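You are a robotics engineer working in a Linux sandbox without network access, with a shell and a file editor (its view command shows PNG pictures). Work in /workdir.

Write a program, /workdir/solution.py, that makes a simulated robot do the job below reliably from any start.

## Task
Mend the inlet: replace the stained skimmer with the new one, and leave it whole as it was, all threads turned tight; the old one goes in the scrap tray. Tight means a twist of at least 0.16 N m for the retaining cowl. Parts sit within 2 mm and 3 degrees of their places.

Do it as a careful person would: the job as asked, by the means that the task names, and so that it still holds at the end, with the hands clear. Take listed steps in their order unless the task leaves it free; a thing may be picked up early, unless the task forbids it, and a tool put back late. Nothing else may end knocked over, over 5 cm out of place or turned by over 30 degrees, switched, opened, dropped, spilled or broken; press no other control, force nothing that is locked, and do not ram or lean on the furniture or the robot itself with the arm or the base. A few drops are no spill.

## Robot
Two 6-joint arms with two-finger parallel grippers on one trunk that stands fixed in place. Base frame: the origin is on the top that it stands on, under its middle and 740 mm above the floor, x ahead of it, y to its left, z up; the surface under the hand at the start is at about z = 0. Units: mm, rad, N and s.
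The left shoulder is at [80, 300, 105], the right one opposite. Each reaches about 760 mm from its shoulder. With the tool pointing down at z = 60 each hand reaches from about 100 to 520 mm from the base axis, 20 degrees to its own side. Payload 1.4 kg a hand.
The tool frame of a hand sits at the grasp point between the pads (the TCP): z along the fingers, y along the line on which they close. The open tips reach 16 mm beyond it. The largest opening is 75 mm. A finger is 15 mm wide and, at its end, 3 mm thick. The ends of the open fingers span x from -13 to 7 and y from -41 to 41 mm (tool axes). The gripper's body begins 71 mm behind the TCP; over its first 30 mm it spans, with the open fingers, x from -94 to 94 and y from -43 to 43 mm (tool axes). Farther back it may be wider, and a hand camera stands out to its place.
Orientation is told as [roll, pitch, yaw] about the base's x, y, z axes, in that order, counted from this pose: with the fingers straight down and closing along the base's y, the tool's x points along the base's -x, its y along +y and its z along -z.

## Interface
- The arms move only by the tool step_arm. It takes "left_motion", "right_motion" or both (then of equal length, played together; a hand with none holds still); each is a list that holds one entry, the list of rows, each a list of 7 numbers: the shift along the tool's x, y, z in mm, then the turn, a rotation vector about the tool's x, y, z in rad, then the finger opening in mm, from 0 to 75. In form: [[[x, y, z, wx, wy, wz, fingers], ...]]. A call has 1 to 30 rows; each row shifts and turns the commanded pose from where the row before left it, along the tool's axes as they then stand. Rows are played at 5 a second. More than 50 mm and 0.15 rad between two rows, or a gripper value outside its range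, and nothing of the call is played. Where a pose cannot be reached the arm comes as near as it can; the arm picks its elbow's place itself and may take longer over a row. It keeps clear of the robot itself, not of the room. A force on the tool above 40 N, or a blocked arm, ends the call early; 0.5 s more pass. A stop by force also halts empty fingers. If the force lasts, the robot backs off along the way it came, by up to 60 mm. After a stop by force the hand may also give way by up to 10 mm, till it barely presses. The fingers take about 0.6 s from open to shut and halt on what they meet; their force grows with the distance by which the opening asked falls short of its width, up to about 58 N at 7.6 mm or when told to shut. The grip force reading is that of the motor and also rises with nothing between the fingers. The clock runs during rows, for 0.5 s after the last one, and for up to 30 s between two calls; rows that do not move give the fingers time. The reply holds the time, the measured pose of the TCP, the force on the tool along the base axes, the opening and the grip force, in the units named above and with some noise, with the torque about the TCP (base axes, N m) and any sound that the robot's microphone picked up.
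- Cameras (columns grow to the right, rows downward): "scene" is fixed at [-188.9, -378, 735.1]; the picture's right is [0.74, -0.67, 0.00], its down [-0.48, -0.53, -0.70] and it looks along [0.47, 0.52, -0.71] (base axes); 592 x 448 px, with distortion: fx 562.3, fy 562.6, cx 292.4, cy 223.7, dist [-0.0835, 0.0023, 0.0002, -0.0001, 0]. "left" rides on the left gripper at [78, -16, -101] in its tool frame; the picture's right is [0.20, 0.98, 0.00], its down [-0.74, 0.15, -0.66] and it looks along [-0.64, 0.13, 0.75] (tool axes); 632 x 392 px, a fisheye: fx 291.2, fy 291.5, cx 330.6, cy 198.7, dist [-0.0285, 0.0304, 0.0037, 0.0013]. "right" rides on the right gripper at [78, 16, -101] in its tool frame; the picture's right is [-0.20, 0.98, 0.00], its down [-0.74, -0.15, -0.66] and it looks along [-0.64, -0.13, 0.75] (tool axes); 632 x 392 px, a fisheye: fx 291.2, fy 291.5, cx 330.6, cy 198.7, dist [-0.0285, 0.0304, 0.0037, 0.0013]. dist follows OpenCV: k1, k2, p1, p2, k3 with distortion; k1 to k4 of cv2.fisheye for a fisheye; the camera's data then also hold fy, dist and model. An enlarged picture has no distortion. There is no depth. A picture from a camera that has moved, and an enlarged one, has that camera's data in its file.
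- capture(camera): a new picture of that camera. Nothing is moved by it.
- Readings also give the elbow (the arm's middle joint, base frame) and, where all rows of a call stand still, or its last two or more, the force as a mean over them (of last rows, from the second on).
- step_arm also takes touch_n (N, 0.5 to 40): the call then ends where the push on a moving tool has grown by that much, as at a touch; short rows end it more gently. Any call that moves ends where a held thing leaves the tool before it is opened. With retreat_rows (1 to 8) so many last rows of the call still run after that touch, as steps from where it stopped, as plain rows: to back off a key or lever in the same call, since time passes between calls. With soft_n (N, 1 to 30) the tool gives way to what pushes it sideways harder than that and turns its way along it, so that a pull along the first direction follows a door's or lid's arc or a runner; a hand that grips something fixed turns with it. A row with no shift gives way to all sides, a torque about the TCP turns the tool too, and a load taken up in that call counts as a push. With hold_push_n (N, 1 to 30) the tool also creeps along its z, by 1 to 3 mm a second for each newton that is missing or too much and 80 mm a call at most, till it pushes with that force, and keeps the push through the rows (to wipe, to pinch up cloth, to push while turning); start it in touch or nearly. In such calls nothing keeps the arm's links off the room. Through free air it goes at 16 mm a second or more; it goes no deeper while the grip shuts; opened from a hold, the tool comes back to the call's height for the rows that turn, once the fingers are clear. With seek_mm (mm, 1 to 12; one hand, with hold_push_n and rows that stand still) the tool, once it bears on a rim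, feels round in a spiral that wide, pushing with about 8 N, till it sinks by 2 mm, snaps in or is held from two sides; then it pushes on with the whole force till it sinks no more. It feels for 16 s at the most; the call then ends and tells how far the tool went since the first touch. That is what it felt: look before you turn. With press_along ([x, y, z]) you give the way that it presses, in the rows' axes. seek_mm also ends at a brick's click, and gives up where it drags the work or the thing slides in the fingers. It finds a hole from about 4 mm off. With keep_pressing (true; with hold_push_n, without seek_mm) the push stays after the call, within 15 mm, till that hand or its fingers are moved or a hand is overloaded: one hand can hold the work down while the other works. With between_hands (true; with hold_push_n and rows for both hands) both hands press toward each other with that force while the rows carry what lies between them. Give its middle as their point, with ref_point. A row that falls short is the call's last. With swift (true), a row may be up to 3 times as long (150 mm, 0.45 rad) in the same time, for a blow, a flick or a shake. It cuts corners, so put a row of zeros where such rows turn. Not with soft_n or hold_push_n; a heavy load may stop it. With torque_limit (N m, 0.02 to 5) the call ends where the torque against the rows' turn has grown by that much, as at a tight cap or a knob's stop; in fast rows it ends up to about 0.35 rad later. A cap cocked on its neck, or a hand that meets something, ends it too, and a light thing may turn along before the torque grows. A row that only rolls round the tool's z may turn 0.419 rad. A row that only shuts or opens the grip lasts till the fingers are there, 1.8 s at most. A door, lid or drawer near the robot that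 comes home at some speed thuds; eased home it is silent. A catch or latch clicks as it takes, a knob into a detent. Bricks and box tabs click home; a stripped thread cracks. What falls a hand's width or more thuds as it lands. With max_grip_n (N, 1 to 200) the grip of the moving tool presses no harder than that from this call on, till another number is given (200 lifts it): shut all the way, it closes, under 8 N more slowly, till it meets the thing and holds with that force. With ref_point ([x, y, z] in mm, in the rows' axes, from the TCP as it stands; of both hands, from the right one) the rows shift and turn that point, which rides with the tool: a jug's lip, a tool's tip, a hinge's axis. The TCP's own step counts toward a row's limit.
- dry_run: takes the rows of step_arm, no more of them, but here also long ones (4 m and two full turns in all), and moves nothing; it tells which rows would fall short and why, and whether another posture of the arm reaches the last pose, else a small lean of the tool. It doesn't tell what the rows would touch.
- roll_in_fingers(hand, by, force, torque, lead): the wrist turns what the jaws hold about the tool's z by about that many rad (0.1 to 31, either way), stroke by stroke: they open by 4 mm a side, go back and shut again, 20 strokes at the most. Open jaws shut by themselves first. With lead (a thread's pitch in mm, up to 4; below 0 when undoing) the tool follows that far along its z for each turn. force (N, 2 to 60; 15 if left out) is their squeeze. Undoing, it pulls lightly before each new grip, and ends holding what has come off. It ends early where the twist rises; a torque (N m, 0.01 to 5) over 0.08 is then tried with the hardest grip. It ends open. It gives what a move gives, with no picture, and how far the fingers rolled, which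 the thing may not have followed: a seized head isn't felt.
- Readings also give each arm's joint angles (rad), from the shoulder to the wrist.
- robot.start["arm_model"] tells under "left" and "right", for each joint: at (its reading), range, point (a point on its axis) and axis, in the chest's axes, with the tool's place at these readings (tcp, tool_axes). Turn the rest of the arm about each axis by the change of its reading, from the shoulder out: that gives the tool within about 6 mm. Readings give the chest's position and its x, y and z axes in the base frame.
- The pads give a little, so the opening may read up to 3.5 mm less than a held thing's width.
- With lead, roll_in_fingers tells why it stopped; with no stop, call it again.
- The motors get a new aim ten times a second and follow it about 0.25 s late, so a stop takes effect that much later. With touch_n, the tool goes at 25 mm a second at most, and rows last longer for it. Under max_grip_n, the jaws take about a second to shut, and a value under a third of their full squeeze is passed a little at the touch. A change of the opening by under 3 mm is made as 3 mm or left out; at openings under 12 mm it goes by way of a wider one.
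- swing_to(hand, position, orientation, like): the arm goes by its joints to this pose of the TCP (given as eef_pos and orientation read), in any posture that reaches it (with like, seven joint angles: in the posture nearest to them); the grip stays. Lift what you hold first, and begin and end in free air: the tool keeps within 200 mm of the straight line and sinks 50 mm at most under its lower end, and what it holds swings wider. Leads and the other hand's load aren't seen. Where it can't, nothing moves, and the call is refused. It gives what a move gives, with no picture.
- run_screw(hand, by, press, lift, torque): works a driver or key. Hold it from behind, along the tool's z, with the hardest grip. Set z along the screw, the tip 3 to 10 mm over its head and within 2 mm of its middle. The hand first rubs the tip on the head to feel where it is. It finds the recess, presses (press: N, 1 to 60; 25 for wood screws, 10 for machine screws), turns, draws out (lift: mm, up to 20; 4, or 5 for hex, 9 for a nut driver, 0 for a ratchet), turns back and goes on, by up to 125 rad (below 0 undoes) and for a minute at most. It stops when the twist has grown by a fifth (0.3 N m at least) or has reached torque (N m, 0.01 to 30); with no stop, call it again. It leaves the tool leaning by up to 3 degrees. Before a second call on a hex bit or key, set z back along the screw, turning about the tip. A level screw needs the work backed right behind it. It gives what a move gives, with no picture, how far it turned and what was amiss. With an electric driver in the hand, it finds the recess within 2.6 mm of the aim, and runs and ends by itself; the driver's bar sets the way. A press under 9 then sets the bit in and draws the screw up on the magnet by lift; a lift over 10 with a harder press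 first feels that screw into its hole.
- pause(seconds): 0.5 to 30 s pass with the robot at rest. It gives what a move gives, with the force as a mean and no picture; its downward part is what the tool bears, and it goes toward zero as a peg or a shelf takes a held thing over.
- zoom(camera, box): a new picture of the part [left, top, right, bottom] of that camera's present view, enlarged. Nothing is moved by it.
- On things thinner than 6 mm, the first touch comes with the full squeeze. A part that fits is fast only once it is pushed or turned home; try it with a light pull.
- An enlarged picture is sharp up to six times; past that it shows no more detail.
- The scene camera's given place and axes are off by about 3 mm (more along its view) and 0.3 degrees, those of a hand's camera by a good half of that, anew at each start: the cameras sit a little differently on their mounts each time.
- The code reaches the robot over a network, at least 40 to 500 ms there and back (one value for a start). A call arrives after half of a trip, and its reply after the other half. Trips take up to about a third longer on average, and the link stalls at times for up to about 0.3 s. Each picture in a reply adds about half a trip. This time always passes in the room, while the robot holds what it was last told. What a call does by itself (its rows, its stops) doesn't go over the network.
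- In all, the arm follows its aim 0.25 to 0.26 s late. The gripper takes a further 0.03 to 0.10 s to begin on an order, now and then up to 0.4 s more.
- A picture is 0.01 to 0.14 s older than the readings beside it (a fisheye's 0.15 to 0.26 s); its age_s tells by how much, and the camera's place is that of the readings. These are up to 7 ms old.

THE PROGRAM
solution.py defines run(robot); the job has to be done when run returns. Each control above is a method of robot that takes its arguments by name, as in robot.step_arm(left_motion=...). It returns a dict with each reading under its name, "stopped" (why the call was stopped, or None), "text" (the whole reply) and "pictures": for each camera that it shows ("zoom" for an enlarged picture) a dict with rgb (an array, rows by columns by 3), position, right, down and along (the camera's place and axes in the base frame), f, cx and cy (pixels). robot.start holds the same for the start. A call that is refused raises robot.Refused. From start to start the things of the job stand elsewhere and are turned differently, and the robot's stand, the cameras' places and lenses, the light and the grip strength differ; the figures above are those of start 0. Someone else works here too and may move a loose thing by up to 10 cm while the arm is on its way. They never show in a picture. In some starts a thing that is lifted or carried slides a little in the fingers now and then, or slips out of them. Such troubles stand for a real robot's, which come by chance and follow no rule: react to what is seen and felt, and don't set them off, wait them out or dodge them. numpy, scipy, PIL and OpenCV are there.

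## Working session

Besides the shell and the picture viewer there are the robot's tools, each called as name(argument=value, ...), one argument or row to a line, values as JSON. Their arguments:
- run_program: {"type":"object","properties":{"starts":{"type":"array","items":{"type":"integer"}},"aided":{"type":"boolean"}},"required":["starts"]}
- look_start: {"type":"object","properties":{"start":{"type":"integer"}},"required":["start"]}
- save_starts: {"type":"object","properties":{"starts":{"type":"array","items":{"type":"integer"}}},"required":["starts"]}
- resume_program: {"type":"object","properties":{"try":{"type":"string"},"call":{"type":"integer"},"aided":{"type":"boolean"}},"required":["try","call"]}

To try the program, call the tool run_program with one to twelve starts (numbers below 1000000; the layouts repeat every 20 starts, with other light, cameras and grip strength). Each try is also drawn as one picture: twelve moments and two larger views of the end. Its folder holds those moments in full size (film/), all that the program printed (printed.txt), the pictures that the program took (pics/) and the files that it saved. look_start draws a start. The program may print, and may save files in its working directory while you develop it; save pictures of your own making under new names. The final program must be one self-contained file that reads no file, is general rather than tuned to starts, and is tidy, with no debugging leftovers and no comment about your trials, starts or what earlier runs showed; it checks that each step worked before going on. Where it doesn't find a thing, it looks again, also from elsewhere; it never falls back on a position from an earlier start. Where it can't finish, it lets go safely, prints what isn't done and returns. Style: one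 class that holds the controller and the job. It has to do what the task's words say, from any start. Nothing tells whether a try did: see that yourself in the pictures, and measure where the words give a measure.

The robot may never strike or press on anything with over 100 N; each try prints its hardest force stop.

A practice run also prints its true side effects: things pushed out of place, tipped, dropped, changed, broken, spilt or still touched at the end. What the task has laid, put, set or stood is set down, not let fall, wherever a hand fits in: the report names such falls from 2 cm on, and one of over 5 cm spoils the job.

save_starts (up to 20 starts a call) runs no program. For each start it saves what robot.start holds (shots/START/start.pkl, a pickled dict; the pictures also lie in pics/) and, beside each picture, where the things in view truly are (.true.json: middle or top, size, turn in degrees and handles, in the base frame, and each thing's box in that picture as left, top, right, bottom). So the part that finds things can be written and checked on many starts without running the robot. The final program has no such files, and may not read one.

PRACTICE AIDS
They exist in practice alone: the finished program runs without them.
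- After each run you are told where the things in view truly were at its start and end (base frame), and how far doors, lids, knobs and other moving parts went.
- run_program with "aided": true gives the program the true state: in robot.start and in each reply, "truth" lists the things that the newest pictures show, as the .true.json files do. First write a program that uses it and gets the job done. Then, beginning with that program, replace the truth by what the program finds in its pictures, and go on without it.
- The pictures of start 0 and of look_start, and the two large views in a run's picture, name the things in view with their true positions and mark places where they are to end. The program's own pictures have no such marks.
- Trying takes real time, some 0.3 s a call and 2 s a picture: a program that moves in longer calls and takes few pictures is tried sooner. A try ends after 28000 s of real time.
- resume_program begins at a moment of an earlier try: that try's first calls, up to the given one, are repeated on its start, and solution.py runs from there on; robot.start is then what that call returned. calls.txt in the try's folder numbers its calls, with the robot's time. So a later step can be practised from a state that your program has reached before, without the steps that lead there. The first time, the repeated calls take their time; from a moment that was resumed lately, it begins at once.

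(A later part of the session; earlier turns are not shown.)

```bash
cd /workdir/dev; sed -n 520,930p core5.py
```

```text
        self.robot = robot
        self.state = dict(robot.start)
        self.lens = dict(robot.start["pictures"])
        self.chest = np.array(robot.start["chest position"], float)
        self.arm = {hand: {key: np.array(robot.start["arm_model"][hand][key], float)
                           for key in ("at", "range", "point", "axis", "tcp", "tool_axes")} for hand in SIDE}
        self.mount = {hand: inverse(self.reading(hand)) @ camera_pose(self.lens[hand]) for hand in SIDE}
        self.errors = {hand: np.zeros(len(ARM_SPREAD)) for hand in SIDE}
        self.opening = {hand: 75.0 for hand in SIDE}
        self.touch = {hand: 12.0 for hand in SIDE}
        self.wrist_reserve = 0.04
        self.poses = {}
        self.built = {name: PARTS[name]["seat"] for name in (OLD, UPPER, COWL)}
        self.held = {}
        self.astray = {}
        self.hand_at = {}

    # ---- the arms as they truly stand

    def reading(self, hand):
        pose = frame(self.state[hand + "_eef_pos"])
        pose[:3, :3] = Rotation.from_euler("xyz", self.state[hand + "_orientation"]).as_matrix() @ DOWN
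        return pose

    def chain(self, hand, angles):
        """The tool's pose at these joint angles, with each joint's axis and a point on it."""
        arm, pose, axes, points = self.arm[hand], frame(self.chest), [], []
        for joint, angle in zip(JOINTS, angles):
            axis, point = unit(arm["axis"][joint]), arm["point"][joint]
            axes.append(pose[:3, :3] @ axis)
            points.append(carry(pose, point))
            link = frame(turn=axis * (angle - arm["at"][joint]))
            link[:3, 3] = point - link[:3, :3] @ point
            pose = pose @ link
        tool = frame(arm["tcp"])
        tool[:3, :3] = unit(arm["tool_axes"]).T
        return pose @ tool, np.array(axes), np.array(points)

    def true_pose(self, hand, angles, errors):
        tool, axes, points = self.chain(hand, angles)
        masses = np.array([1.2, 1.0, 0.7, 0.9])
        centres = np.array([(points[1] + points[2]) / 2, (points[2] + points[3]) / 2, points[4], points[5] + 60 * tool[:3, 2]])
        angles = angles + errors[:6]
        for joint in (1, 2, 3):
            moment = masses[joint - 1:] @ (centres[joint - 1:] - points[joint])
            angles[joint] += errors[5 + joint] * np.cross(moment, -9.81e-3 * UP) @ axes[joint]
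        return moved(self.chain(hand, angles)[0], [*errors[15:], 0])

    def solve(self, hand, goal, angles=None, as_read=False):
        """Joint angles for a pose and their least room to a limit. At the wrist's limit the tool leans instead."""
        arm = self.arm[hand]
        low, high = arm["range"][JOINTS].T
        highest = np.inf if as_read else high[WRIST] - self.wrist_reserve
        if angles is None:
            angles = np.r_[self.bearing(hand, goal[:3, 3]) * arm["axis"][0, 2], arm["at"][JOINTS[1:5]], 0.0]
        for _ in range(40):
            tool, axes, points = self.chain(hand, angles)
            miss = gap(tool if as_read else self.true_pose(hand, angles, self.errors[hand]), goal) * np.repeat([1, 200], 3)
            slope = np.vstack([np.cross(axes, tool[:3, 3] - points).T, 200 * axes.T])
            step = np.linalg.solve(slope.T @ slope + np.eye(6), slope.T @ miss)
            if angles[WRIST] + step[WRIST] > highest:
                miss -= slope[:, WRIST] * (highest - angles[WRIST])
                slope[:3, WRIST] = 0
                step = np.linalg.solve(slope.T @ slope + np.eye(6), slope.T @ miss)
                step[WRIST] = highest - angles[WRIST]
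            angles = angles + step / max(1.0, np.abs(step).max() / 0.35)
            if np.abs(step).max() < 2e-4:
                return angles, min(*(angles - low), *np.delete(high - angles, WRIST))
        return angles, -1.0

    def bearing(self, hand, place):
        way = place - self.chest - self.arm[hand]["point"][0]
        return np.arctan2(way[1], way[0])

    def angles(self, hand):
        rounded = np.array(self.state[hand + "_joint angles"], float)[JOINTS]
        return self.solve(hand, self.reading(hand), rounded, as_read=True)[0]

    def tool(self, hand):
        return self.true_pose(hand, self.angles(hand), self.errors[hand])

    def camera(self, hand, errors):
        return self.mount[hand] @ frame(errors[9:12], errors[12:15])

    def yaw(self, hand, pose):
        """A pose's yaw, counted so that it has no jump within the hand's range."""
        middle = -0.85 * SIDE[hand]
        return middle + wrap(heading(pose) - middle)

    # ---- what is where

    def where(self, name):
        if name in self.built:
            return self.poses[BLOCK] @ frame(UP * self.built[name])
        if name in self.held:
            hand, grip = self.held[name]
            return self.tool(hand) @ grip
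        return self.poses[name]

    def load(self, hand):
        return next((name for name, (holder, _) in self.held.items() if holder == hand), None)

    def lose(self, name):
        """Notes that a part's pieces may now lie anywhere round where it was."""
        self.astray.update(dict.fromkeys(PARTS[name]["pieces"], self.where(name)[:3, 3]))
        for known in (self.held, self.built, self.poses):
            known.pop(name, None)

    def loose(self):
        return [name for name in self.poses if name in PARTS and name not in self.held and name not in self.built]

    def hand_for(self, name):
        return self.hand_at[SCRAP if name == OLD else SPARES]

    def scrapped(self):
        return OLD in self.loose() and (np.abs(carry(inverse(self.poses[SCRAP]) @ self.poses[OLD], middle(OLD))) < [50, 40, 20]).all()

    def on_inlet(self, name):
        """The pose of a part that has dropped straight onto what is built."""
        pieces = sum(len(PARTS[part]["pieces"]) for part in self.built)
        return self.poses[BLOCK] @ frame(UP * (PARTS[COWL]["seat"] + THREAD_LENGTH if name == COWL else PARTS[NEW]["seat"] + FLANGE * pieces))

    def beneath(self, place):
        """The name of the block or tray that lies under a place, if any."""
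        for name, half in ((BLOCK, (50, 50)), (SPARES, (62, 52)), (SCRAP, (62, 52))):
            if name in self.poses and (np.abs(carry(inverse(self.poses[name]), [*place[:2], 0])[:2]) < half).all():
                return name
        return None

    def ground(self, place):
        return {BLOCK: BLOCK_TOP, SPARES: TRAY_FLOOR, SCRAP: TRAY_FLOOR, None: 0.0}[self.beneath(place)]

    def grounded(self, place):
        return frame([*place[:2], self.ground(place)])

    def obstacles(self, but=None, inside=None):
        """Upright prisms, each a pose, the half sides of a rectangle, a radius round that, and the height of the top.

        A tray counts as solid, but for the one that the fingers are to work inside: there all beyond its walls does.
        """
        block = self.poses[BLOCK]
        prisms = [(block, (50, 50), 0, BLOCK_TOP)] + [(block, (0, 0), radius, top) for radius, top in BOSS_TIERS]
        for name in {*self.built, *self.poses} - {but, BLOCK, *self.held}:
            pose = self.where(name)
            if name in (SPARES, SCRAP):
                walls = ((82, 0, (20, 92)), (-82, 0, (20, 92)), (0, 72, (102, 20)), (0, -72, (102, 20)))
                prisms += [(pose @ frame([x, y, 0]), half, 0, TRAY_RIM) for x, y, half in (walls if name == inside else [(0, 0, (65, 55))])]
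            elif stands(pose):
                prisms += [(pose, (0, 0), radius, pose[2, 3] + top) for radius, top in PARTS[name]["tiers"]]
            else:
                corners, centre = carry(pose, corner_rings(name)[:, :3]), carry(pose, middle(name))
                prisms.append((frame(centre), (0, 0), np.linalg.norm((corners - centre)[:, :2], axis=1).max(), corners[:, 2].max()))
        return prisms

    def hull(self, hand, opening, laden=True):
        """Points on the outside of the gripper and of what it holds, in tool axes."""
        finger = FINGER + [0, opening / 2, 0]
        points = [finger, finger * [1, -1, 1], GRIPPER_BODY]
        for name, (holder, grip) in self.held.items():
            if holder == hand and laden:
                points += [carry(grip, ring(share * PARTS[name]["tiers"][0][0], 0, 16)[:, :3]) for share in (0.4, 1)]
                points.append(carry(grip, corner_rings(PARTS[name]["pieces"][0])[::2, :3]))
        return np.vstack(points)

    @staticmethod
    def distances(points, prisms):
        """How far each point is beside each prism, and how far above its top."""
        beside, above = [], []
        for pose, half, radius, top in prisms:
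            out = np.abs(carry(inverse(pose), points)[:, :2]) - half
            beside.append(np.linalg.norm(np.maximum(out, 0), axis=1) + np.minimum(out.max(1), 0) - radius)
            above.append(points[:, 2] - top)
        return np.array(beside), np.array(above)

    def clearance(self, points, but=None, inside=None):
        trunk = [(frame(), (0, 0), 52, 70), (frame(), (0, 0), 35, 1000)]
        return np.maximum(*self.distances(points, self.obstacles(but, inside) + trunk)).min()

    def rise_to_clear(self, points, margin, but=None, inside=None):
        """How far points have to go up to be clear by a margin of the table and of all that is on it."""
        beside, above = self.distances(points, self.obstacles(but, inside))
        return margin - min(points[:, 2].min() - TRAY_FLOOR * (inside in (SPARES, SCRAP)), above[beside < margin].min(initial=np.inf))

    def strain(self, hand, pose):
        """How badly an arm gets to a pose, in mm of clearance that it is worth."""
        angles, room = self.solve(hand, pose)
        return 100 * max(0.0, 0.15 - room) + 60 * tilt(inverse(pose) @ self.true_pose(hand, angles, self.errors[hand]))

    def choose_yaw(self, hand, places, name=None, wish=None, square_to=None):
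        """The yaw with the most room for the hand, open round a part, at these places, and its merit in mm of clearance."""
        wish = self.yaw(hand, self.tool(hand)) if wish is None else wish
        hull, rated = self.hull(hand, PARTS[name]["opening"] if name else 75.0, laden=name not in self.held), []
        yaws = self.bearing(hand, places[0]) + steps(1.75, 0.175)
        if square_to is not None:
            yaws = np.unique(np.round((yaws - square_to) / (np.pi / 6))) * np.pi / 6 + square_to
        for yaw in yaws:
            poses = [upright(place, yaw) for place in places]
            merit = min(14.0, *(self.clearance(carry(pose, hull), name, self.beneath(pose[:3, 3])) for pose in poses))
            merit -= sum(self.strain(hand, pose) for pose in poses)
            rated.append((merit - abs(yaw - wish), yaw, merit))
        return max(rated)[1:]

    # ---- moving

    def call(self, name, **arguments):
        reply = getattr(self.robot, name)(**arguments)
        self.state.update(reply)
        return reply

    def play(self, hand, rows, **options):
        """Plays rows and tells whether all were played."""
        for first in range(0, len(rows), 30):
            reply = self.call("step_arm", **{hand + "_motion": [rows[first:first + 30]]}, **options)
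            self.mind_load(hand)
            if "out of reach" in reply["text"]:
                self.wrist_reserve = min(0.16, self.wrist_reserve + 0.03)
            if reply["stopped"] or "out of reach" in reply["text"]:
                return False
        return True

    def mind_load(self, hand):
        """Notices when the grip on a part has gone slack or the part has left the fingers."""
        name = self.load(hand)
        if name is None:
            return
        slack = self.state[hand + "_grip_force"] < 5
        if slack:
            self.call("step_arm", **{hand + "_motion": [self.still(hand, 10)]})
        if self.state[hand + "_width"] < 5:
            if name in self.built:
                del self.held[name]
            else:
                self.lose(name)
            raise RuntimeError(f"the {name} slipped out of the fingers")
        if slack:
            raise RuntimeError(f"the grip on the {name} went slack")

    def still(self, hand, count):
        return [[0.0] * 6 + [self.opening[hand]]] * count

    def rows_through(self, hand, poses):
        rows, angles, last = [], self.angles(hand), self.reading(hand)
        for goal in poses:
            angles, room = self.solve(hand, goal, angles)
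            if room < 0:
                raise RuntimeError(f"the {hand} hand cannot reach {np.round(goal[:3, 3])}")
            pose = self.chain(hand, angles)[0]
            step = gap(np.eye(4), inverse(last) @ pose)
            count = int(max(np.linalg.norm(step[:3]) / 48, np.linalg.norm(step[3:]) / 0.148)) + 1
            rows += [[*map(float, step / count), self.opening[hand]]] * count
            last = pose
        return rows

    def between(self, hand, start, goal, pace):
        """Poses on the straight way to a goal, at most pace apart."""
        swing = self.yaw(hand, goal) - self.yaw(hand, start)
        way = gap(start, moved(goal, 0, -UP * swing))
        count = int(max(np.linalg.norm(way[:3]) / pace, np.hypot(swing, np.linalg.norm(way[3:])) / 0.13)) + 1
        return [moved(moved(start, way[:3] * share, way[3:] * share), 0, UP * swing * share)
                for share in np.arange(1, count + 1) / count]

    def rows_to(self, hand, goal, pace):
        return self.rows_through(hand, self.between(hand, self.tool(hand), goal, pace))

    def advance(self, hand, goal, pace):
        """Goes straight toward a pose. Slow moves, which are those near things, stop at a touch."""
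        guard = {"touch_n": self.touch[hand]} if pace < 9 else {}
        for _ in range(3):
            if self.play(hand, self.rows_to(hand, goal, pace) + self.still(hand, 1), **guard):
                return
            if self.state["stopped"]:
                break
        raise RuntimeError(f"the {hand} hand does not get to {np.round(goal[:3, 3])}")

    def move(self, hand, goal, pace=20.0, within=None):
        """Goes straight to a pose, and then corrects for the joints' friction till it is within so many mm."""
        before = np.array(self.state[hand + "_force"])
        self.advance(hand, goal, pace)
        goal = self.true_pose(hand, self.solve(hand, goal, self.angles(hand))[0], self.errors[hand])
        for _ in range(5 if within else 0):
            miss = gap(self.tool(hand), goal)
            if np.linalg.norm(miss[:3]) < within and np.linalg.norm(miss[3:]) < 0.012 * within + 0.004:
                break
            if (before - self.state[hand + "_force"]) @ unit(miss[:3]) > self.touch[hand]:
                raise RuntimeError(f"something is in the way of the {hand} hand")
            self.advance(hand, moved(self.tool(hand), 0.8 * miss[:3], 0.8 * miss[3:]), pace)

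    def safe_height(self, hand, pose, margin):
        return pose[2, 3] + self.rise_to_clear(carry(pose, self.hull(hand, max(self.opening[hand], self.state[hand + "_width"]))), margin)

    def travel(self, hand, goal, margin=None):
        """Goes up, over what is in the way and down to a pose. A held part is kept low."""
        name = self.load(hand)
        margin, pace, floor = (margin or PARTS[name]["margin"], 10.0, 0.0) if name else (10.0, 20.0, 90.0)
        for _ in range(3):
            start = self.tool(hand)
            poses = [start] + self.between(hand, start, goal, pace)
            heights = np.array([max(floor, self.safe_height(hand, pose, margin)) for pose in poses])
            heights[[0, -1]] = np.maximum(heights[[0, -1]], [start[2, 3], goal[2, 3]])
            heights = np.minimum(np.maximum.accumulate(heights), np.maximum.accumulate(heights[::-1])[::-1])
            order = np.arange(len(poses))
            heights = (heights - 0.8 * pace * np.abs(order - order[:, None])).max(1)
            poses = [moved(pose, UP * (height - pose[2, 3])) for pose, height in zip(poses, heights)]
            if heights[0] > start[2, 3] + 2:
                self.move(hand, poses[0], 0.6 * pace, 2.0)
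            if self.play(hand, self.rows_through(hand, poses[1:]) + self.still(hand, 1)):
                break
        else:
            raise RuntimeError(f"the {hand} hand does not get to {np.round(goal[:3, 3])}")
        if heights[-1] > goal[2, 3] + 1:
            self.move(hand, goal, 0.6 * pace)

    def grip(self, hand, opening, force=200.0):
        self.opening[hand] = float(opening)
        self.play(hand, self.still(hand, 6 if opening == 0 else 4), max_grip_n=float(force))

    def swing(self, hand, goal):
        """Goes by the joints to a pose, through free air."""
        start, end = self.angles(hand), self.solve(hand, goal)[0]
        way = np.linspace(start, end, int(np.abs(end - start).max() / 0.08) + 2)[1:]
        poses = [self.true_pose(hand, angles, self.errors[hand]) for angles in way]
        if not self.play(hand, self.rows_through(hand, poses) + self.still(hand, 1)):
            raise RuntimeError(f"the {hand} hand does not get to {np.round(goal[:3, 3])}")

    def rest(self, hand):
        tool, goal = self.tool(hand), upright([self.poses[BLOCK][0, 3] - 30, 300 * SIDE[hand], 130], 0.0)
        if tilt(tool) > SLANT + 0.1:
            self.move(hand, tool @ frame(-50 * UP), 8.0)
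            self.swing(hand, goal)
        elif np.linalg.norm(gap(tool, goal)[:3]) > 15:
            self.travel(hand, goal)

    def make_way_for(self, hand):
        self.rest(OTHER[hand])

    def hover(self, hand, place, wish=0.0):
        """Brings a hand's camera over a place, as near as the room allows. Tells whether the arm gets there."""
        place = np.array([np.clip(place[0], 165, self.poses[BLOCK][0, 3] + 20), place[1], 100 if self.load(hand) else 135])
        yaw, merit = self.choose_yaw(hand, [place], wish=wish)
        if merit > -15:
            self.make_way_for(hand)
            self.opening[hand] = 0.0 if self.load(hand) else 75.0
            self.travel(hand, upright(place, yaw))
        return merit > -15

    # ---- seeing

    def scene(self):
        picture = self.call("capture", camera="scene")["pictures"]["scene"]
        return as_view(picture, camera_pose(picture))

    def view(self, hand, points=None):
        """A picture of a hand's camera, enlarged round the points if any are given. The gripper is masked."""
        camera = self.camera(hand, self.errors[hand])
        eye = self.tool(hand) @ camera
        if points is None:
            picture = self.call("capture", camera=hand)["pictures"][hand]
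        else:
            pixels = project(self.lens[hand], carry(inverse(eye), points))
            size = np.array(self.lens[hand]["rgb"].shape[1::-1])
            low = np.clip(pixels.min(0), 0, size - 60)
            high = np.clip(pixels.max(0), low + 60, size)
            picture = self.call("zoom", camera=hand, box=[float(edge) for edge in (*low, *high)])["pictures"]["zoom"]
        view = as_view(picture, eye)
        finger = np.vstack([FINGER, FINGER + [0, 1, 1.7]]) + [0, self.state[hand + "_width"] / 2, 0]
        for piece in (finger, finger * [1, -1, 1], grid([7], steps(64, 16), [-64, -101])):
            pixels = project(view, carry(inverse(camera), piece))
            cv2.fillConvexPoly(view["free"], cv2.convexHull(np.clip(pixels, -3000, 3000).astype(np.int32)), 0)
        return view

    def model(self, view, name):
        """A function that gives the edges of a thing that show in a view if it has a certain pose."""
        carried = [(self.where(part)[:3, 3], part) for part in self.held if part != name and part not in self.built]

        def edges(pose):
            eye = carry(inverse(pose), view["eye"][:3, 3])
            curve = edges_of(name, eye)
            hiding = [(carry(inverse(pose), foot), part) for foot, part in carried]
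            if name == BLOCK:
                hiding += [(UP * height, part) for part, height in self.built.items()]
            for foot, part in hiding:
                for radius, top in PARTS[part]["tiers"]:
                    curve = curve[~behind_cylinder(eye, curve[:, :3], foot, radius + 2, top + 2)]
            return curve if len(curve) else edges_of(name, eye)
        return edges

    def fit(self, view, name, guess, reach, spread, swing=0.0, axis=UP):
        """A thing's pose in a view and its covariance, or None if it is not near the guess."""
        pose, on_edge, covariance = spot(view, self.model(view, name), guess, reach, 0.6 if name in PARTS else 2.5, spread, swing, axis)
        share, count = (0.45, 30) if name in PARTS else (0.6, 20) if name == BLOCK else (0.65, 45) if name == SPARES else (0.75, 30)
        doubtful = name in (OLD, NEW) or name in PARTS and PARTS[name]["pieces"][0] in self.astray
        if doubtful and not colours_match(view, name, pose):
            return None, None
        return (pose, covariance) if on_edge.mean() > share and on_edge.sum() >= count else (None, None)

    def scan(self, view, name, centre, reach, least=0.2):
        """Likely poses of a thing anywhere within reach of a place, the best first."""
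        grain, period = {BLOCK: (3.5, np.pi / 2), SPARES: (6.0, np.pi), SCRAP: (6.0, np.pi)}.get(name, (1.6, 0.01))
        tile = 15 * grain
        places = grid(steps(reach, tile), steps(reach, tile), [0]) + [*centre[:2], 0]
        poses = [frame(place + UP * (self.ground(place) if name in PARTS else 0), UP * yaw)
                 for place in places for yaw in np.arange(0, period, grain / 28)]
        shifts = grid(steps(7 * grain, grain), steps(7 * grain, grain), [0])
        found = []
        for score, pose in sweep(view, self.model(view, name), poses, shifts, grain):
            taken = [other for other in found if abs(wrap(heading(pose) - heading(other), period)) < 0.35]
            taken += [self.poses[BLOCK]] if name in (SPARES, SCRAP) else []
            if score > least and all(np.linalg.norm(pose[:2, 3] - other[:2, 3]) > 15 * grain for other in taken):
                found.append(pose)
        return found[:4]
```

```bash
cd /workdir/dev; sed -n 930,1330p core5.py
```

```text
    @staticmethod
    def surroundings(name, pose, reach):
        """Points round a thing that a picture of it should take in."""
        radius, top = (PARTS[name]["tiers"][0][0], PARTS[name]["tiers"][-1][1]) if name in PARTS else \
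            (68, BLOCK_TOP) if name == BLOCK else (82, TRAY_RIM)
        return carry(pose, np.vstack([ring(radius + reach, height, 12)[:, :3] for height in (0, top)]))

    def observe(self, hand, name, guess=None, reach=8.0):
        """Looks closely at where a thing should stand and notes its pose if it is there."""
        name = BLOCK if name in self.built else name
        guess = self.where(name) if guess is None else guess
        view = self.view(hand, self.surroundings(name, guess, reach))
        if name in PARTS:
            pose, _ = self.fit(view, name, guess, reach, [2, 2, 2, 0.01, 0.01, 1e-4])
        else:
            pose, _ = self.fit(view, name, guess, reach, [3, 3, 2.5, 0.002, 0.002, 0.05], swing=0.15)
        if pose is None or abs(pose[2, 3] - guess[2, 3]) > (6 if name in PARTS else 9):
            return False
        self.poses[name] = frame(pose[:3, 3], UP * heading(pose))
        return True

    def search_here(self, hand, name, centre, reach):
        guesses = self.scan(self.view(hand), name, centre, reach)
        if name in PARTS:
            return any(self.observe(hand, name, self.grounded(guess[:3, 3])) for guess in guesses)
        return any(self.observe(hand, name, guess, 12.0) for guess in guesses)

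    def find(self, hand, name, near=None, reach=130.0):
        """Makes sure of where a thing is: first where it was, then round there, then from other places."""
        name = BLOCK if name in self.built else name
        if name in self.poses and self.observe(hand, name, reach=12.0):
            return
        if name in self.loose():
            self.lose(name)
            raise RuntimeError(f"the {name} is no longer where it was")
        centre = (self.where(name) if near is None else near)[:3, 3]
        if self.tool(hand)[2, 3] > 85 and np.linalg.norm((self.tool(hand)[:3, 3] - centre)[:2]) < 80 and self.search_here(hand, name, centre, reach):
            return
        for x, y in ((0, 0), (-50, 70), (-50, -70), (-110, 0), (20, 50), (20, -50)):
            if self.hover(hand, centre + [x, y, 0]) and self.search_here(hand, name, centre, reach):
                return
        raise RuntimeError(f"the {name} is not to be seen")

    def measure_grip(self, name):
        """Measures how a part sits in the fingers now, and tells whether that is still as they took it.

        One that cannot be made out is taken to hang from the fingertips.
        """
        (hand, grip), part, start = self.held[name], PARTS[name], self.where(name)
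        slack = max(0.0, part["tiers"][0][1] + TIPS - grip[2, 3] - 4)
        for drop, reach, swing in [(0.0, 4.0, 0.06)] + [(drop, 14.0, 0.45) for drop in np.arange(0, slack + 1, 11.0)]:
            guess = moved(start, -drop * UP)
            view = self.view(hand, self.surroundings(name, guess, reach + 4))
            pose, _ = self.fit(view, name, guess, reach, [2, 2, 2, 0.01, 0.05, 1e-4], swing, axis=(0, 1, 0))
            if pose is not None:
                grip = inverse(self.tool(hand)) @ pose
                self.held[name] = (hand, grip)
                return np.abs(grip[:3, 3] - UP * part["grasp"]).max() < part["play"] and tilt(grip) < 0.09
        self.held[name] = (hand, moved(grip, slack * UP))
        raise RuntimeError(f"the {name} is not to be made out in the fingers")

    def check_grip(self, name):
        if not self.measure_grip(name):
            raise RuntimeError(f"the {name} has slid in the fingers")
        return self.where(name)

    def on_block(self, hand, name, guess):
        """A part's pose relative to the block, or None if it is not near the guess."""
        self.find(hand, BLOCK)
        guess = self.poses[BLOCK] @ guess
        view = self.view(hand, self.surroundings(name, guess, 8.0))
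        for reach, swing in ((5.0, 0.0), (10.0, 0.2)):
            pose, _ = self.fit(view, name, guess, reach, [2, 2, 2, 0.06, 0.06, 1e-4], swing, inverse(guess)[:3, :3] @ view["eye"][:3, 0])
            if pose is not None:
                return inverse(self.poses[BLOCK]) @ pose
        return None

    def seated(self, hand, name):
        seat = frame(UP * PARTS[name]["seat"])
        pose = self.on_block(hand, name, seat)
        return pose is not None and np.linalg.norm(pose[:3, 3] - seat[:3, 3]) < 2.2 and tilt(pose) < 0.04

    # ---- finding the inlet and learning the arms' errors

    def find_camera_mount(self, hand):
        """Corrects the camera's place on its hand by the outline of the fingers."""
        half = FINGER_OUTLINE + [0, self.state[hand + "_width"] / 2, 0]
        pieces = ((0, 1, 12, 0.1), (1, 2, 3, 0.2), (3, 4, 5, 0.2), (4, 5, 14, 0.1))
        finger = np.vstack([line(half[a], half[b], count, margin, (LIGHT, -1, 1)) for a, b, count, margin in pieces])
        curve = np.vstack([finger, finger * [1, -1, 1, 1, -1, 1, 1, -1, 1]])
        view = as_view(self.lens[hand], self.mount[hand])
        view["layers"][LIGHT] = view["rgb"][..., 1] / 100.0
        shifts = grid(steps(5, 0.5), steps(5, 0.5), [0]) @ self.mount[hand][:3, :3].T
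        pose = sweep(view, lambda _: curve, [np.eye(4)], shifts, 0.8)[0][1]
        pose, on_edge, _ = fit_edges(view, curve, pose, np.array([3.0] * 3 + [1e-5] * 3), (5, 3, 3))
        if on_edge.mean() > 0.6:
            self.mount[hand] = inverse(pose) @ self.mount[hand]

    def find_inlet(self):
        """Finds the block with its cowl in the scene picture. Both arms are then made to agree with this place."""
        for _ in range(3):
            view = self.scene()
            block, cowl = self.model(view, BLOCK), self.model(view, COWL)
            seat = frame(UP * self.built[COWL])

            def inlet(pose):
                return np.vstack([block(pose)[::2], cowl(pose @ seat)[::2] + np.r_[seat[:3, 3], np.zeros(6)]])

            poses = [frame([x, y, 0], UP * yaw) for x, y in grid(np.arange(150, 440, 45.0), steps(225, 45.0)) for yaw in steps(0.7, 0.175)]
            score, pose = sweep(view, inlet, poses, grid(steps(21, 3.0), steps(21, 3.0), [0]), 3.0)[0]
            if score > 0.45:
                self.poses[BLOCK] = pose
                return
        raise RuntimeError("the inlet is not to be seen")

    def sight(self, hand, reach):
        """The block's pose before the camera and its covariance, however wrong the arm's readings are."""
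        guess = self.poses[BLOCK]
        view = self.view(hand, self.surroundings(BLOCK, guess, reach))
        pose, covariance = self.fit(view, BLOCK, guess, reach, [10, 10, 7, 0.06, 0.06, 0.06], swing=0.15)
        return None if pose is None else (self.angles(hand), inverse(view["eye"]) @ pose, covariance)

    def learn(self, hand, sightings):
        """Fits the arm's errors and the block's heading to sightings. Gives the worst miss in standard deviations."""
        noise = np.diag([0.6] * 3 + [0.0025] * 3) ** 2
        weights = [np.linalg.cholesky(np.linalg.inv(noise + 4 * covariance)).T for _, _, covariance in sightings]

        def block(v):
            return frame([*self.poses[BLOCK][:2, 3], 0], UP * (heading(self.poses[BLOCK]) + v[-1]))

        def misses(v):
            errors = v[:-1] * ARM_SPREAD
            seen = [self.true_pose(hand, angles, errors) @ self.camera(hand, errors) @ pose for angles, pose, _ in sightings]
            return np.concatenate([weight @ gap(np.eye(4), inverse(pose) @ block(v)) for weight, pose in zip(weights, seen)] + [v])

        fit = least_squares(misses, np.r_[self.errors[hand] / ARM_SPREAD, 0], max_nfev=8)
        self.errors[hand], self.poses[BLOCK] = fit.x[:-1] * ARM_SPREAD, block(fit.x)
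        return np.abs(fit.fun[:6 * len(sightings)]).max()

    def calibrate(self, hand):
        for _ in range(3):
            sightings, worst = [], 0.0
            for x, y, z, yaw in STATIONS:
                place = self.poses[BLOCK][:3, 3] * [1, 1, 0] + [x, y * SIDE[hand], z]
                place[0] = max(place[0], 165.0)
                self.travel(hand, upright(place, yaw * SIDE[hand]))
                self.touch[hand] = float(np.clip(10 + 2 * np.linalg.norm(self.state[hand + "_force"]), self.touch[hand], 35))
                sighting = self.sight(hand, 12.0 if sightings else 35.0)
                if sighting is None:
                    for guess in self.scan(self.view(hand), BLOCK, self.poses[BLOCK][:3, 3], 150.0):
                        before, self.poses[BLOCK] = self.poses[BLOCK], guess
                        sighting = self.sight(hand, 12.0)
                        if sighting:
                            sightings = []
                            break
                        self.poses[BLOCK] = before
                if sighting:
                    sightings.append(sighting)
                    worst = self.learn(hand, sightings)
            if len(sightings) >= len(STATIONS) - 1 and worst < 5:
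                return
        raise RuntimeError(f"the {hand} hand gets no steady view of the block")

    def survey(self, hand):
        """Learns an arm's errors and finds out which tray stands on its side."""
        for each in SIDE:
            self.rest(each)
        self.calibrate(hand)
        for tray in (SCRAP, SPARES):
            if tray not in self.hand_at:
                with suppress(RuntimeError):
                    self.find(hand, tray, moved(self.poses[BLOCK], [-10, 175 * SIDE[hand], 0]))
                    self.hand_at[tray] = hand
                    return
        raise RuntimeError(f"no tray is to be seen on the {hand}")

    # ---- taking and placing

    def straddle(self, hand, name, yaw=None):
        """Brings the open fingers down on either side of a part, looking at it all the way."""
        part = PARTS[name]
        low, high = part["grasp"], part["tiers"][-1][1] + TIPS + 12

        def above(height):
            return upright(self.where(name)[:3, 3] + UP * height, turn)

        self.make_way_for(hand)
        for _ in range(5):
            if name == NEW and self.beneath(self.poses[NEW][:3, 3]) == SPARES:
                self.find_spare()
            first, turn = self.where(name)[:3, 3], yaw
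            self.opening[hand] = part["opening"]
            if yaw is None:
                guide = UPPER if name == UPPER else self.beneath(first)
                turn = self.choose_yaw(hand, [first + UP * low, first + UP * (low + 25)], name, None, heading(self.where(guide)) if guide else None)[0]
            self.travel(hand, above(high))
            self.find(hand, name)
            for height, within in ((low + 13, 1.3), (low, 1.0)):
                if np.linalg.norm(self.where(name)[:3, 3] - first) > 10:
                    break
                self.move(hand, above(height), 8.0, within)
                if not self.observe(hand, name, reach=5.0):
                    break
            else:
                if np.linalg.norm(gap(self.tool(hand), above(low))[:3]) > 1.3:
                    self.move(hand, above(low), 4.0, 1.0)
                return
        raise RuntimeError(f"the fingers do not get round the {name}")

    def spans(self, hand, name):
        """Tells whether the shut fingers are as far apart as a part is wide."""
        return -5 < self.state[hand + "_width"] - 2 * PARTS[name]["tiers"][0][0] < 0.3

    def clasp(self, hand, name, force=200.0):
        self.grip(hand, 0, force)
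        if not self.spans(hand, name):
            self.grip(hand, PARTS[name]["opening"])
            raise RuntimeError(f"the fingers did not shut on the {name}")
        tool = self.tool(hand)
        self.held[name] = (hand, inverse(tool) @ frame(self.where(name)[:3, 3], UP * heading(tool)))

    def release(self, name):
        hand = self.held[name][0]
        self.poses[name] = frame(self.where(name)[:3, 3], UP * heading(self.where(name)))
        del self.held[name]
        self.grip(hand, PARTS[name]["opening"])
        if name in self.built:
            del self.poses[name]

    def holding(self, name, foot, yaw):
        """The tool's pose that puts a held part upright with its foot at a place."""
        return frame(foot, UP * yaw) @ inverse(self.held[name][1])

    def spacer_held(self, name):
        """Tells whether the white ring's lower edge shows where a lifted stack has its foot."""
        pose = self.where(name)
        view = self.view(self.held[name][0], self.surroundings(name, pose, 8.0))
        arc = ring(19, 0, 120)[:, :3]
        arc = arc[arc[:, :2] @ unit(carry(inverse(pose), view["eye"][:3, 3])[:2]) > 13]
        pixels = project(view, carry(inverse(view["eye"]) @ pose, [arc - 1.8 * UP, arc + 2.5 * UP]))
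        below, above = view["layers"][LIGHT].ravel()[pixel_index(view, pixels)].mean(1)
        return above - below > 0.3

    def raise_off(self, name):
        """Lifts a held part straight off what it stands on."""
        hand, foot = self.held[name][0], self.where(name)[:3, 3]
        yaw = self.yaw(hand, self.tool(hand))
        self.built.pop(name, None)
        self.poses.pop(name, None)
        self.move(hand, self.holding(name, foot + 5.5 * UP, yaw), 1.5, 1.3)
        self.check_grip(name)
        if PARTS[name]["pieces"][:2] == STACK[:2] and not self.spacer_held(name):
            raise RuntimeError(f"the {SPACER} stayed behind")
        rise = self.safe_height(hand, self.holding(name, foot, yaw), PARTS[name]["margin"]) - self.holding(name, foot, yaw)[2, 3]
        for height in np.linspace(5.5, rise, int(np.ceil(max(0, rise - 9) / 25)) + 1)[1:]:
            self.move(hand, self.holding(name, foot + height * UP, yaw), 4.0, 1.5)
            self.check_grip(name)

    def pick(self, name):
        hand = self.hand_for(name)
        self.straddle(hand, name)
        self.clasp(hand, name)
        self.raise_off(name)

    def touch_down(self, name, foot, yaw, press):
        hand = self.held[name][0]
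        self.play(hand, self.rows_to(hand, self.holding(name, foot - 2 * UP, yaw), 0.8), touch_n=5.0)
        self.play(hand, self.still(hand, 6), hold_push_n=press)

    def set_down(self, name, foot):
        """Stands a held part on the table or in a tray."""
        hand = self.held[name][0]
        yaw = self.choose_yaw(hand, [foot + UP * PARTS[name]["grasp"]], name)[0]
        self.travel(hand, self.holding(name, foot + (PARTS[name]["margin"] + 5) * UP, yaw))
        self.measure_grip(name)
        self.move(hand, self.holding(name, foot + 5 * UP, yaw), 3.0, 1.5)
        for _ in range(3):
            self.touch_down(name, foot, yaw, 5.0)
            if self.where(name)[2, 3] < foot[2] + 4.5:
                break
        else:
            raise RuntimeError(f"something is in the way of the {name}")
        self.release(name)
        standing = self.observe(hand, name, frame(foot, UP * yaw))
        self.withdraw(hand, name)
        if not standing:
            self.lose(name)
            raise RuntimeError(f"the {name} does not stand where it was put")

    def withdraw(self, hand, name):
        tool, foot = self.tool(hand), self.where(name)[:3, 3]
        self.move(hand, upright([*tool[:2, 3], foot[2] + PARTS[name]["tiers"][0][1] + TIPS + 8], self.yaw(hand, tool)), 8.0)

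    def free_places(self, name, count=1, view=None):
        """The best places on the near side of the block where a held part and the open hand have room, and a view shows nothing."""
        block, radius = self.poses[BLOCK][:3, 3], PARTS[name]["tiers"][0][0]
        first, wish = (125.0, -0.5) if name == COWL else (100.0, 0.2)
        toward, hands = np.arctan2(-block[1], -block[0]), {self.held[name][0], self.hand_for(name)}
        rated = []
        for distance, angle in grid(first + np.arange(0, 61, 15.0), toward + steps(1.2, 0.15)):
            foot = np.array([block[0] + distance * np.cos(angle), block[1] + distance * np.sin(angle), 0.0])
            room = self.clearance(ring(radius, 0, 12, foot[:2])[:, :3] - 100 * UP, name)
            clutter = 0.0 if view is None else 200 * unevenness(view, foot + grid(steps(radius + 15, 3), steps(radius + 15, 3), [10]))
            across = max(0.0, *(-SIDE[hand] * foot[1] - 110 for hand in hands))
            rated.append((min(room, 45.0) - clutter - across - 0.2 * distance - 12 * abs(angle - toward - wish), tuple(foot)))
        places = (np.array(foot) for _, foot in sorted(rated, reverse=True)[:30])
        places = (foot for foot in places if all(self.choose_yaw(hand, [foot + UP * PARTS[name]["grasp"]], name)[1] > 9 for hand in hands))
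        places = list(islice(places, count))
        if not places:
            raise RuntimeError(f"there is no free place for the {name}")
        return places

    def seat(self, name, height, yaw=None):
        """Lowers a held part over what is built and presses it onto its seat, which is at this height."""
        hand = self.held[name][0]
        top = max([BOSS_TIERS[-1][1]] + [level + PARTS[part]["tiers"][-1][1] for part, level in self.built.items()])
        over = top + PARTS[name]["margin"]
        if yaw is None:
            axis = self.poses[BLOCK][:3, 3]
            yaw = self.choose_yaw(hand, [axis + UP * (level + PARTS[name]["grasp"]) for level in (height, over)], name)[0]
        for _ in range(4):
            axis = self.poses[BLOCK][:3, 3]
            beside = unit((self.where(name)[:3, 3] - axis) * [1, 1, 0]) * (PARTS[name]["tiers"][0][0] + 33)
            self.travel(hand, self.holding(name, axis + UP * over + beside, yaw))
            self.check_grip(name)
            self.travel(hand, self.holding(name, axis + UP * over, yaw))
            self.find(hand, BLOCK)
            if np.linalg.norm(self.poses[BLOCK][:2, 3] - axis[:2]) < 15:
                break
        levels = [level for level in (top + 4, top - 13, top - 35) if level > height + 10] + [height + 7, height + 5]
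        for level in levels:
            self.check_grip(name)
            goal = self.holding(name, self.poses[BLOCK][:3, 3] + UP * level, yaw)
            self.move(hand, goal, 3.0, 0.6 if level < height + 6 else 1.0)
            self.observe(hand, BLOCK, reach=5.0)
        foot = self.poses[BLOCK][:3, 3] + UP * height
        self.check_grip(name)
        self.touch_down(name, foot, yaw, 8.0)
        for attempt in range(3):
            self.observe(hand, BLOCK, reach=5.0)
            foot = self.poses[BLOCK][:3, 3] + UP * height
            if abs(self.check_grip(name)[2, 3] - foot[2] + 1.5) < 3.3:
                return
            self.play(hand, self.still(hand, 8), hold_push_n=10.0, **({"seek_mm": 4.0} if attempt else {}))
        raise RuntimeError(f"the {name} does not go down onto its seat")

    def fit_part(self, name):
        hand = self.hand_for(name)
        self.pick(name)
        self.seat(name, PARTS[name]["seat"])
        self.release(name)
        seated = self.seated(hand, name)
        self.withdraw(hand, name)
        if not seated:
            self.lose(name)
            raise RuntimeError(f"the {name} does not sit in its place")
        del self.poses[name]
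        self.built[name] = PARTS[name]["seat"]

    # ---- the cowl's thread

    def stroke_ends(self, hand):
        bearing = self.bearing(hand, self.poses[BLOCK][:3, 3])
        return bearing - 1.72, bearing + 1.72

    def turn_cowl(self, angle, pace, **options):
        """Turns the held cowl about the inlet's axis, following the thread. Gives the angle that the hand turned."""
        hand, foot = self.held[COWL][0], self.where(COWL)[:3, 3]
        start = self.yaw(hand, self.tool(hand))
        turns = np.linspace(0, angle, int(abs(angle) / pace) + 2)[1:]
        poses = [self.holding(COWL, foot + UP * THREAD_PITCH * turn / (2 * np.pi), start + turn) for turn in turns]
        self.play(hand, self.rows_through(hand, poses) + self.still(hand, 1), **options)
        return self.yaw(hand, self.tool(hand)) - start

    def regrip_cowl(self, hand, yaw, force=200.0):
        if COWL in self.held:
            self.release(COWL)
        self.move(hand, upright(self.where(COWL)[:3, 3] + UP * PARTS[COWL]["grasp"], yaw), 10.0)
        self.find(hand, BLOCK)
        self.move(hand, upright(self.where(COWL)[:3, 3] + UP * PARTS[COWL]["grasp"], yaw), 10.0, 1.2)
        self.clasp(hand, COWL, force)

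    def cowl_rise(self, hand):
        """Measures how far the cowl stands above its seat."""
        pose = self.on_block(hand, COWL, frame(UP * self.built[COWL]))
        if pose is None:
            raise RuntimeError(f"the {COWL} is not to be seen on the block")
        self.built[COWL] = pose[2, 3]
        return pose[2, 3] - PARTS[COWL]["seat"]

    def cowl_is_free(self, hand):
        """Tells whether the thread has run out and the held cowl follows a light lift."""
        if max(self.built[COWL] - PARTS[COWL]["seat"], self.cowl_rise(hand)) < THREAD_LENGTH - 0.9:
            return False
        tool = self.tool(hand)
        self.move(hand, moved(tool, 4 * UP), 0.8, 1.2)
        if self.cowl_rise(hand) > THREAD_LENGTH + 1.5:
            return True
        self.move(hand, tool, 0.8, 1.0)
        return False
```

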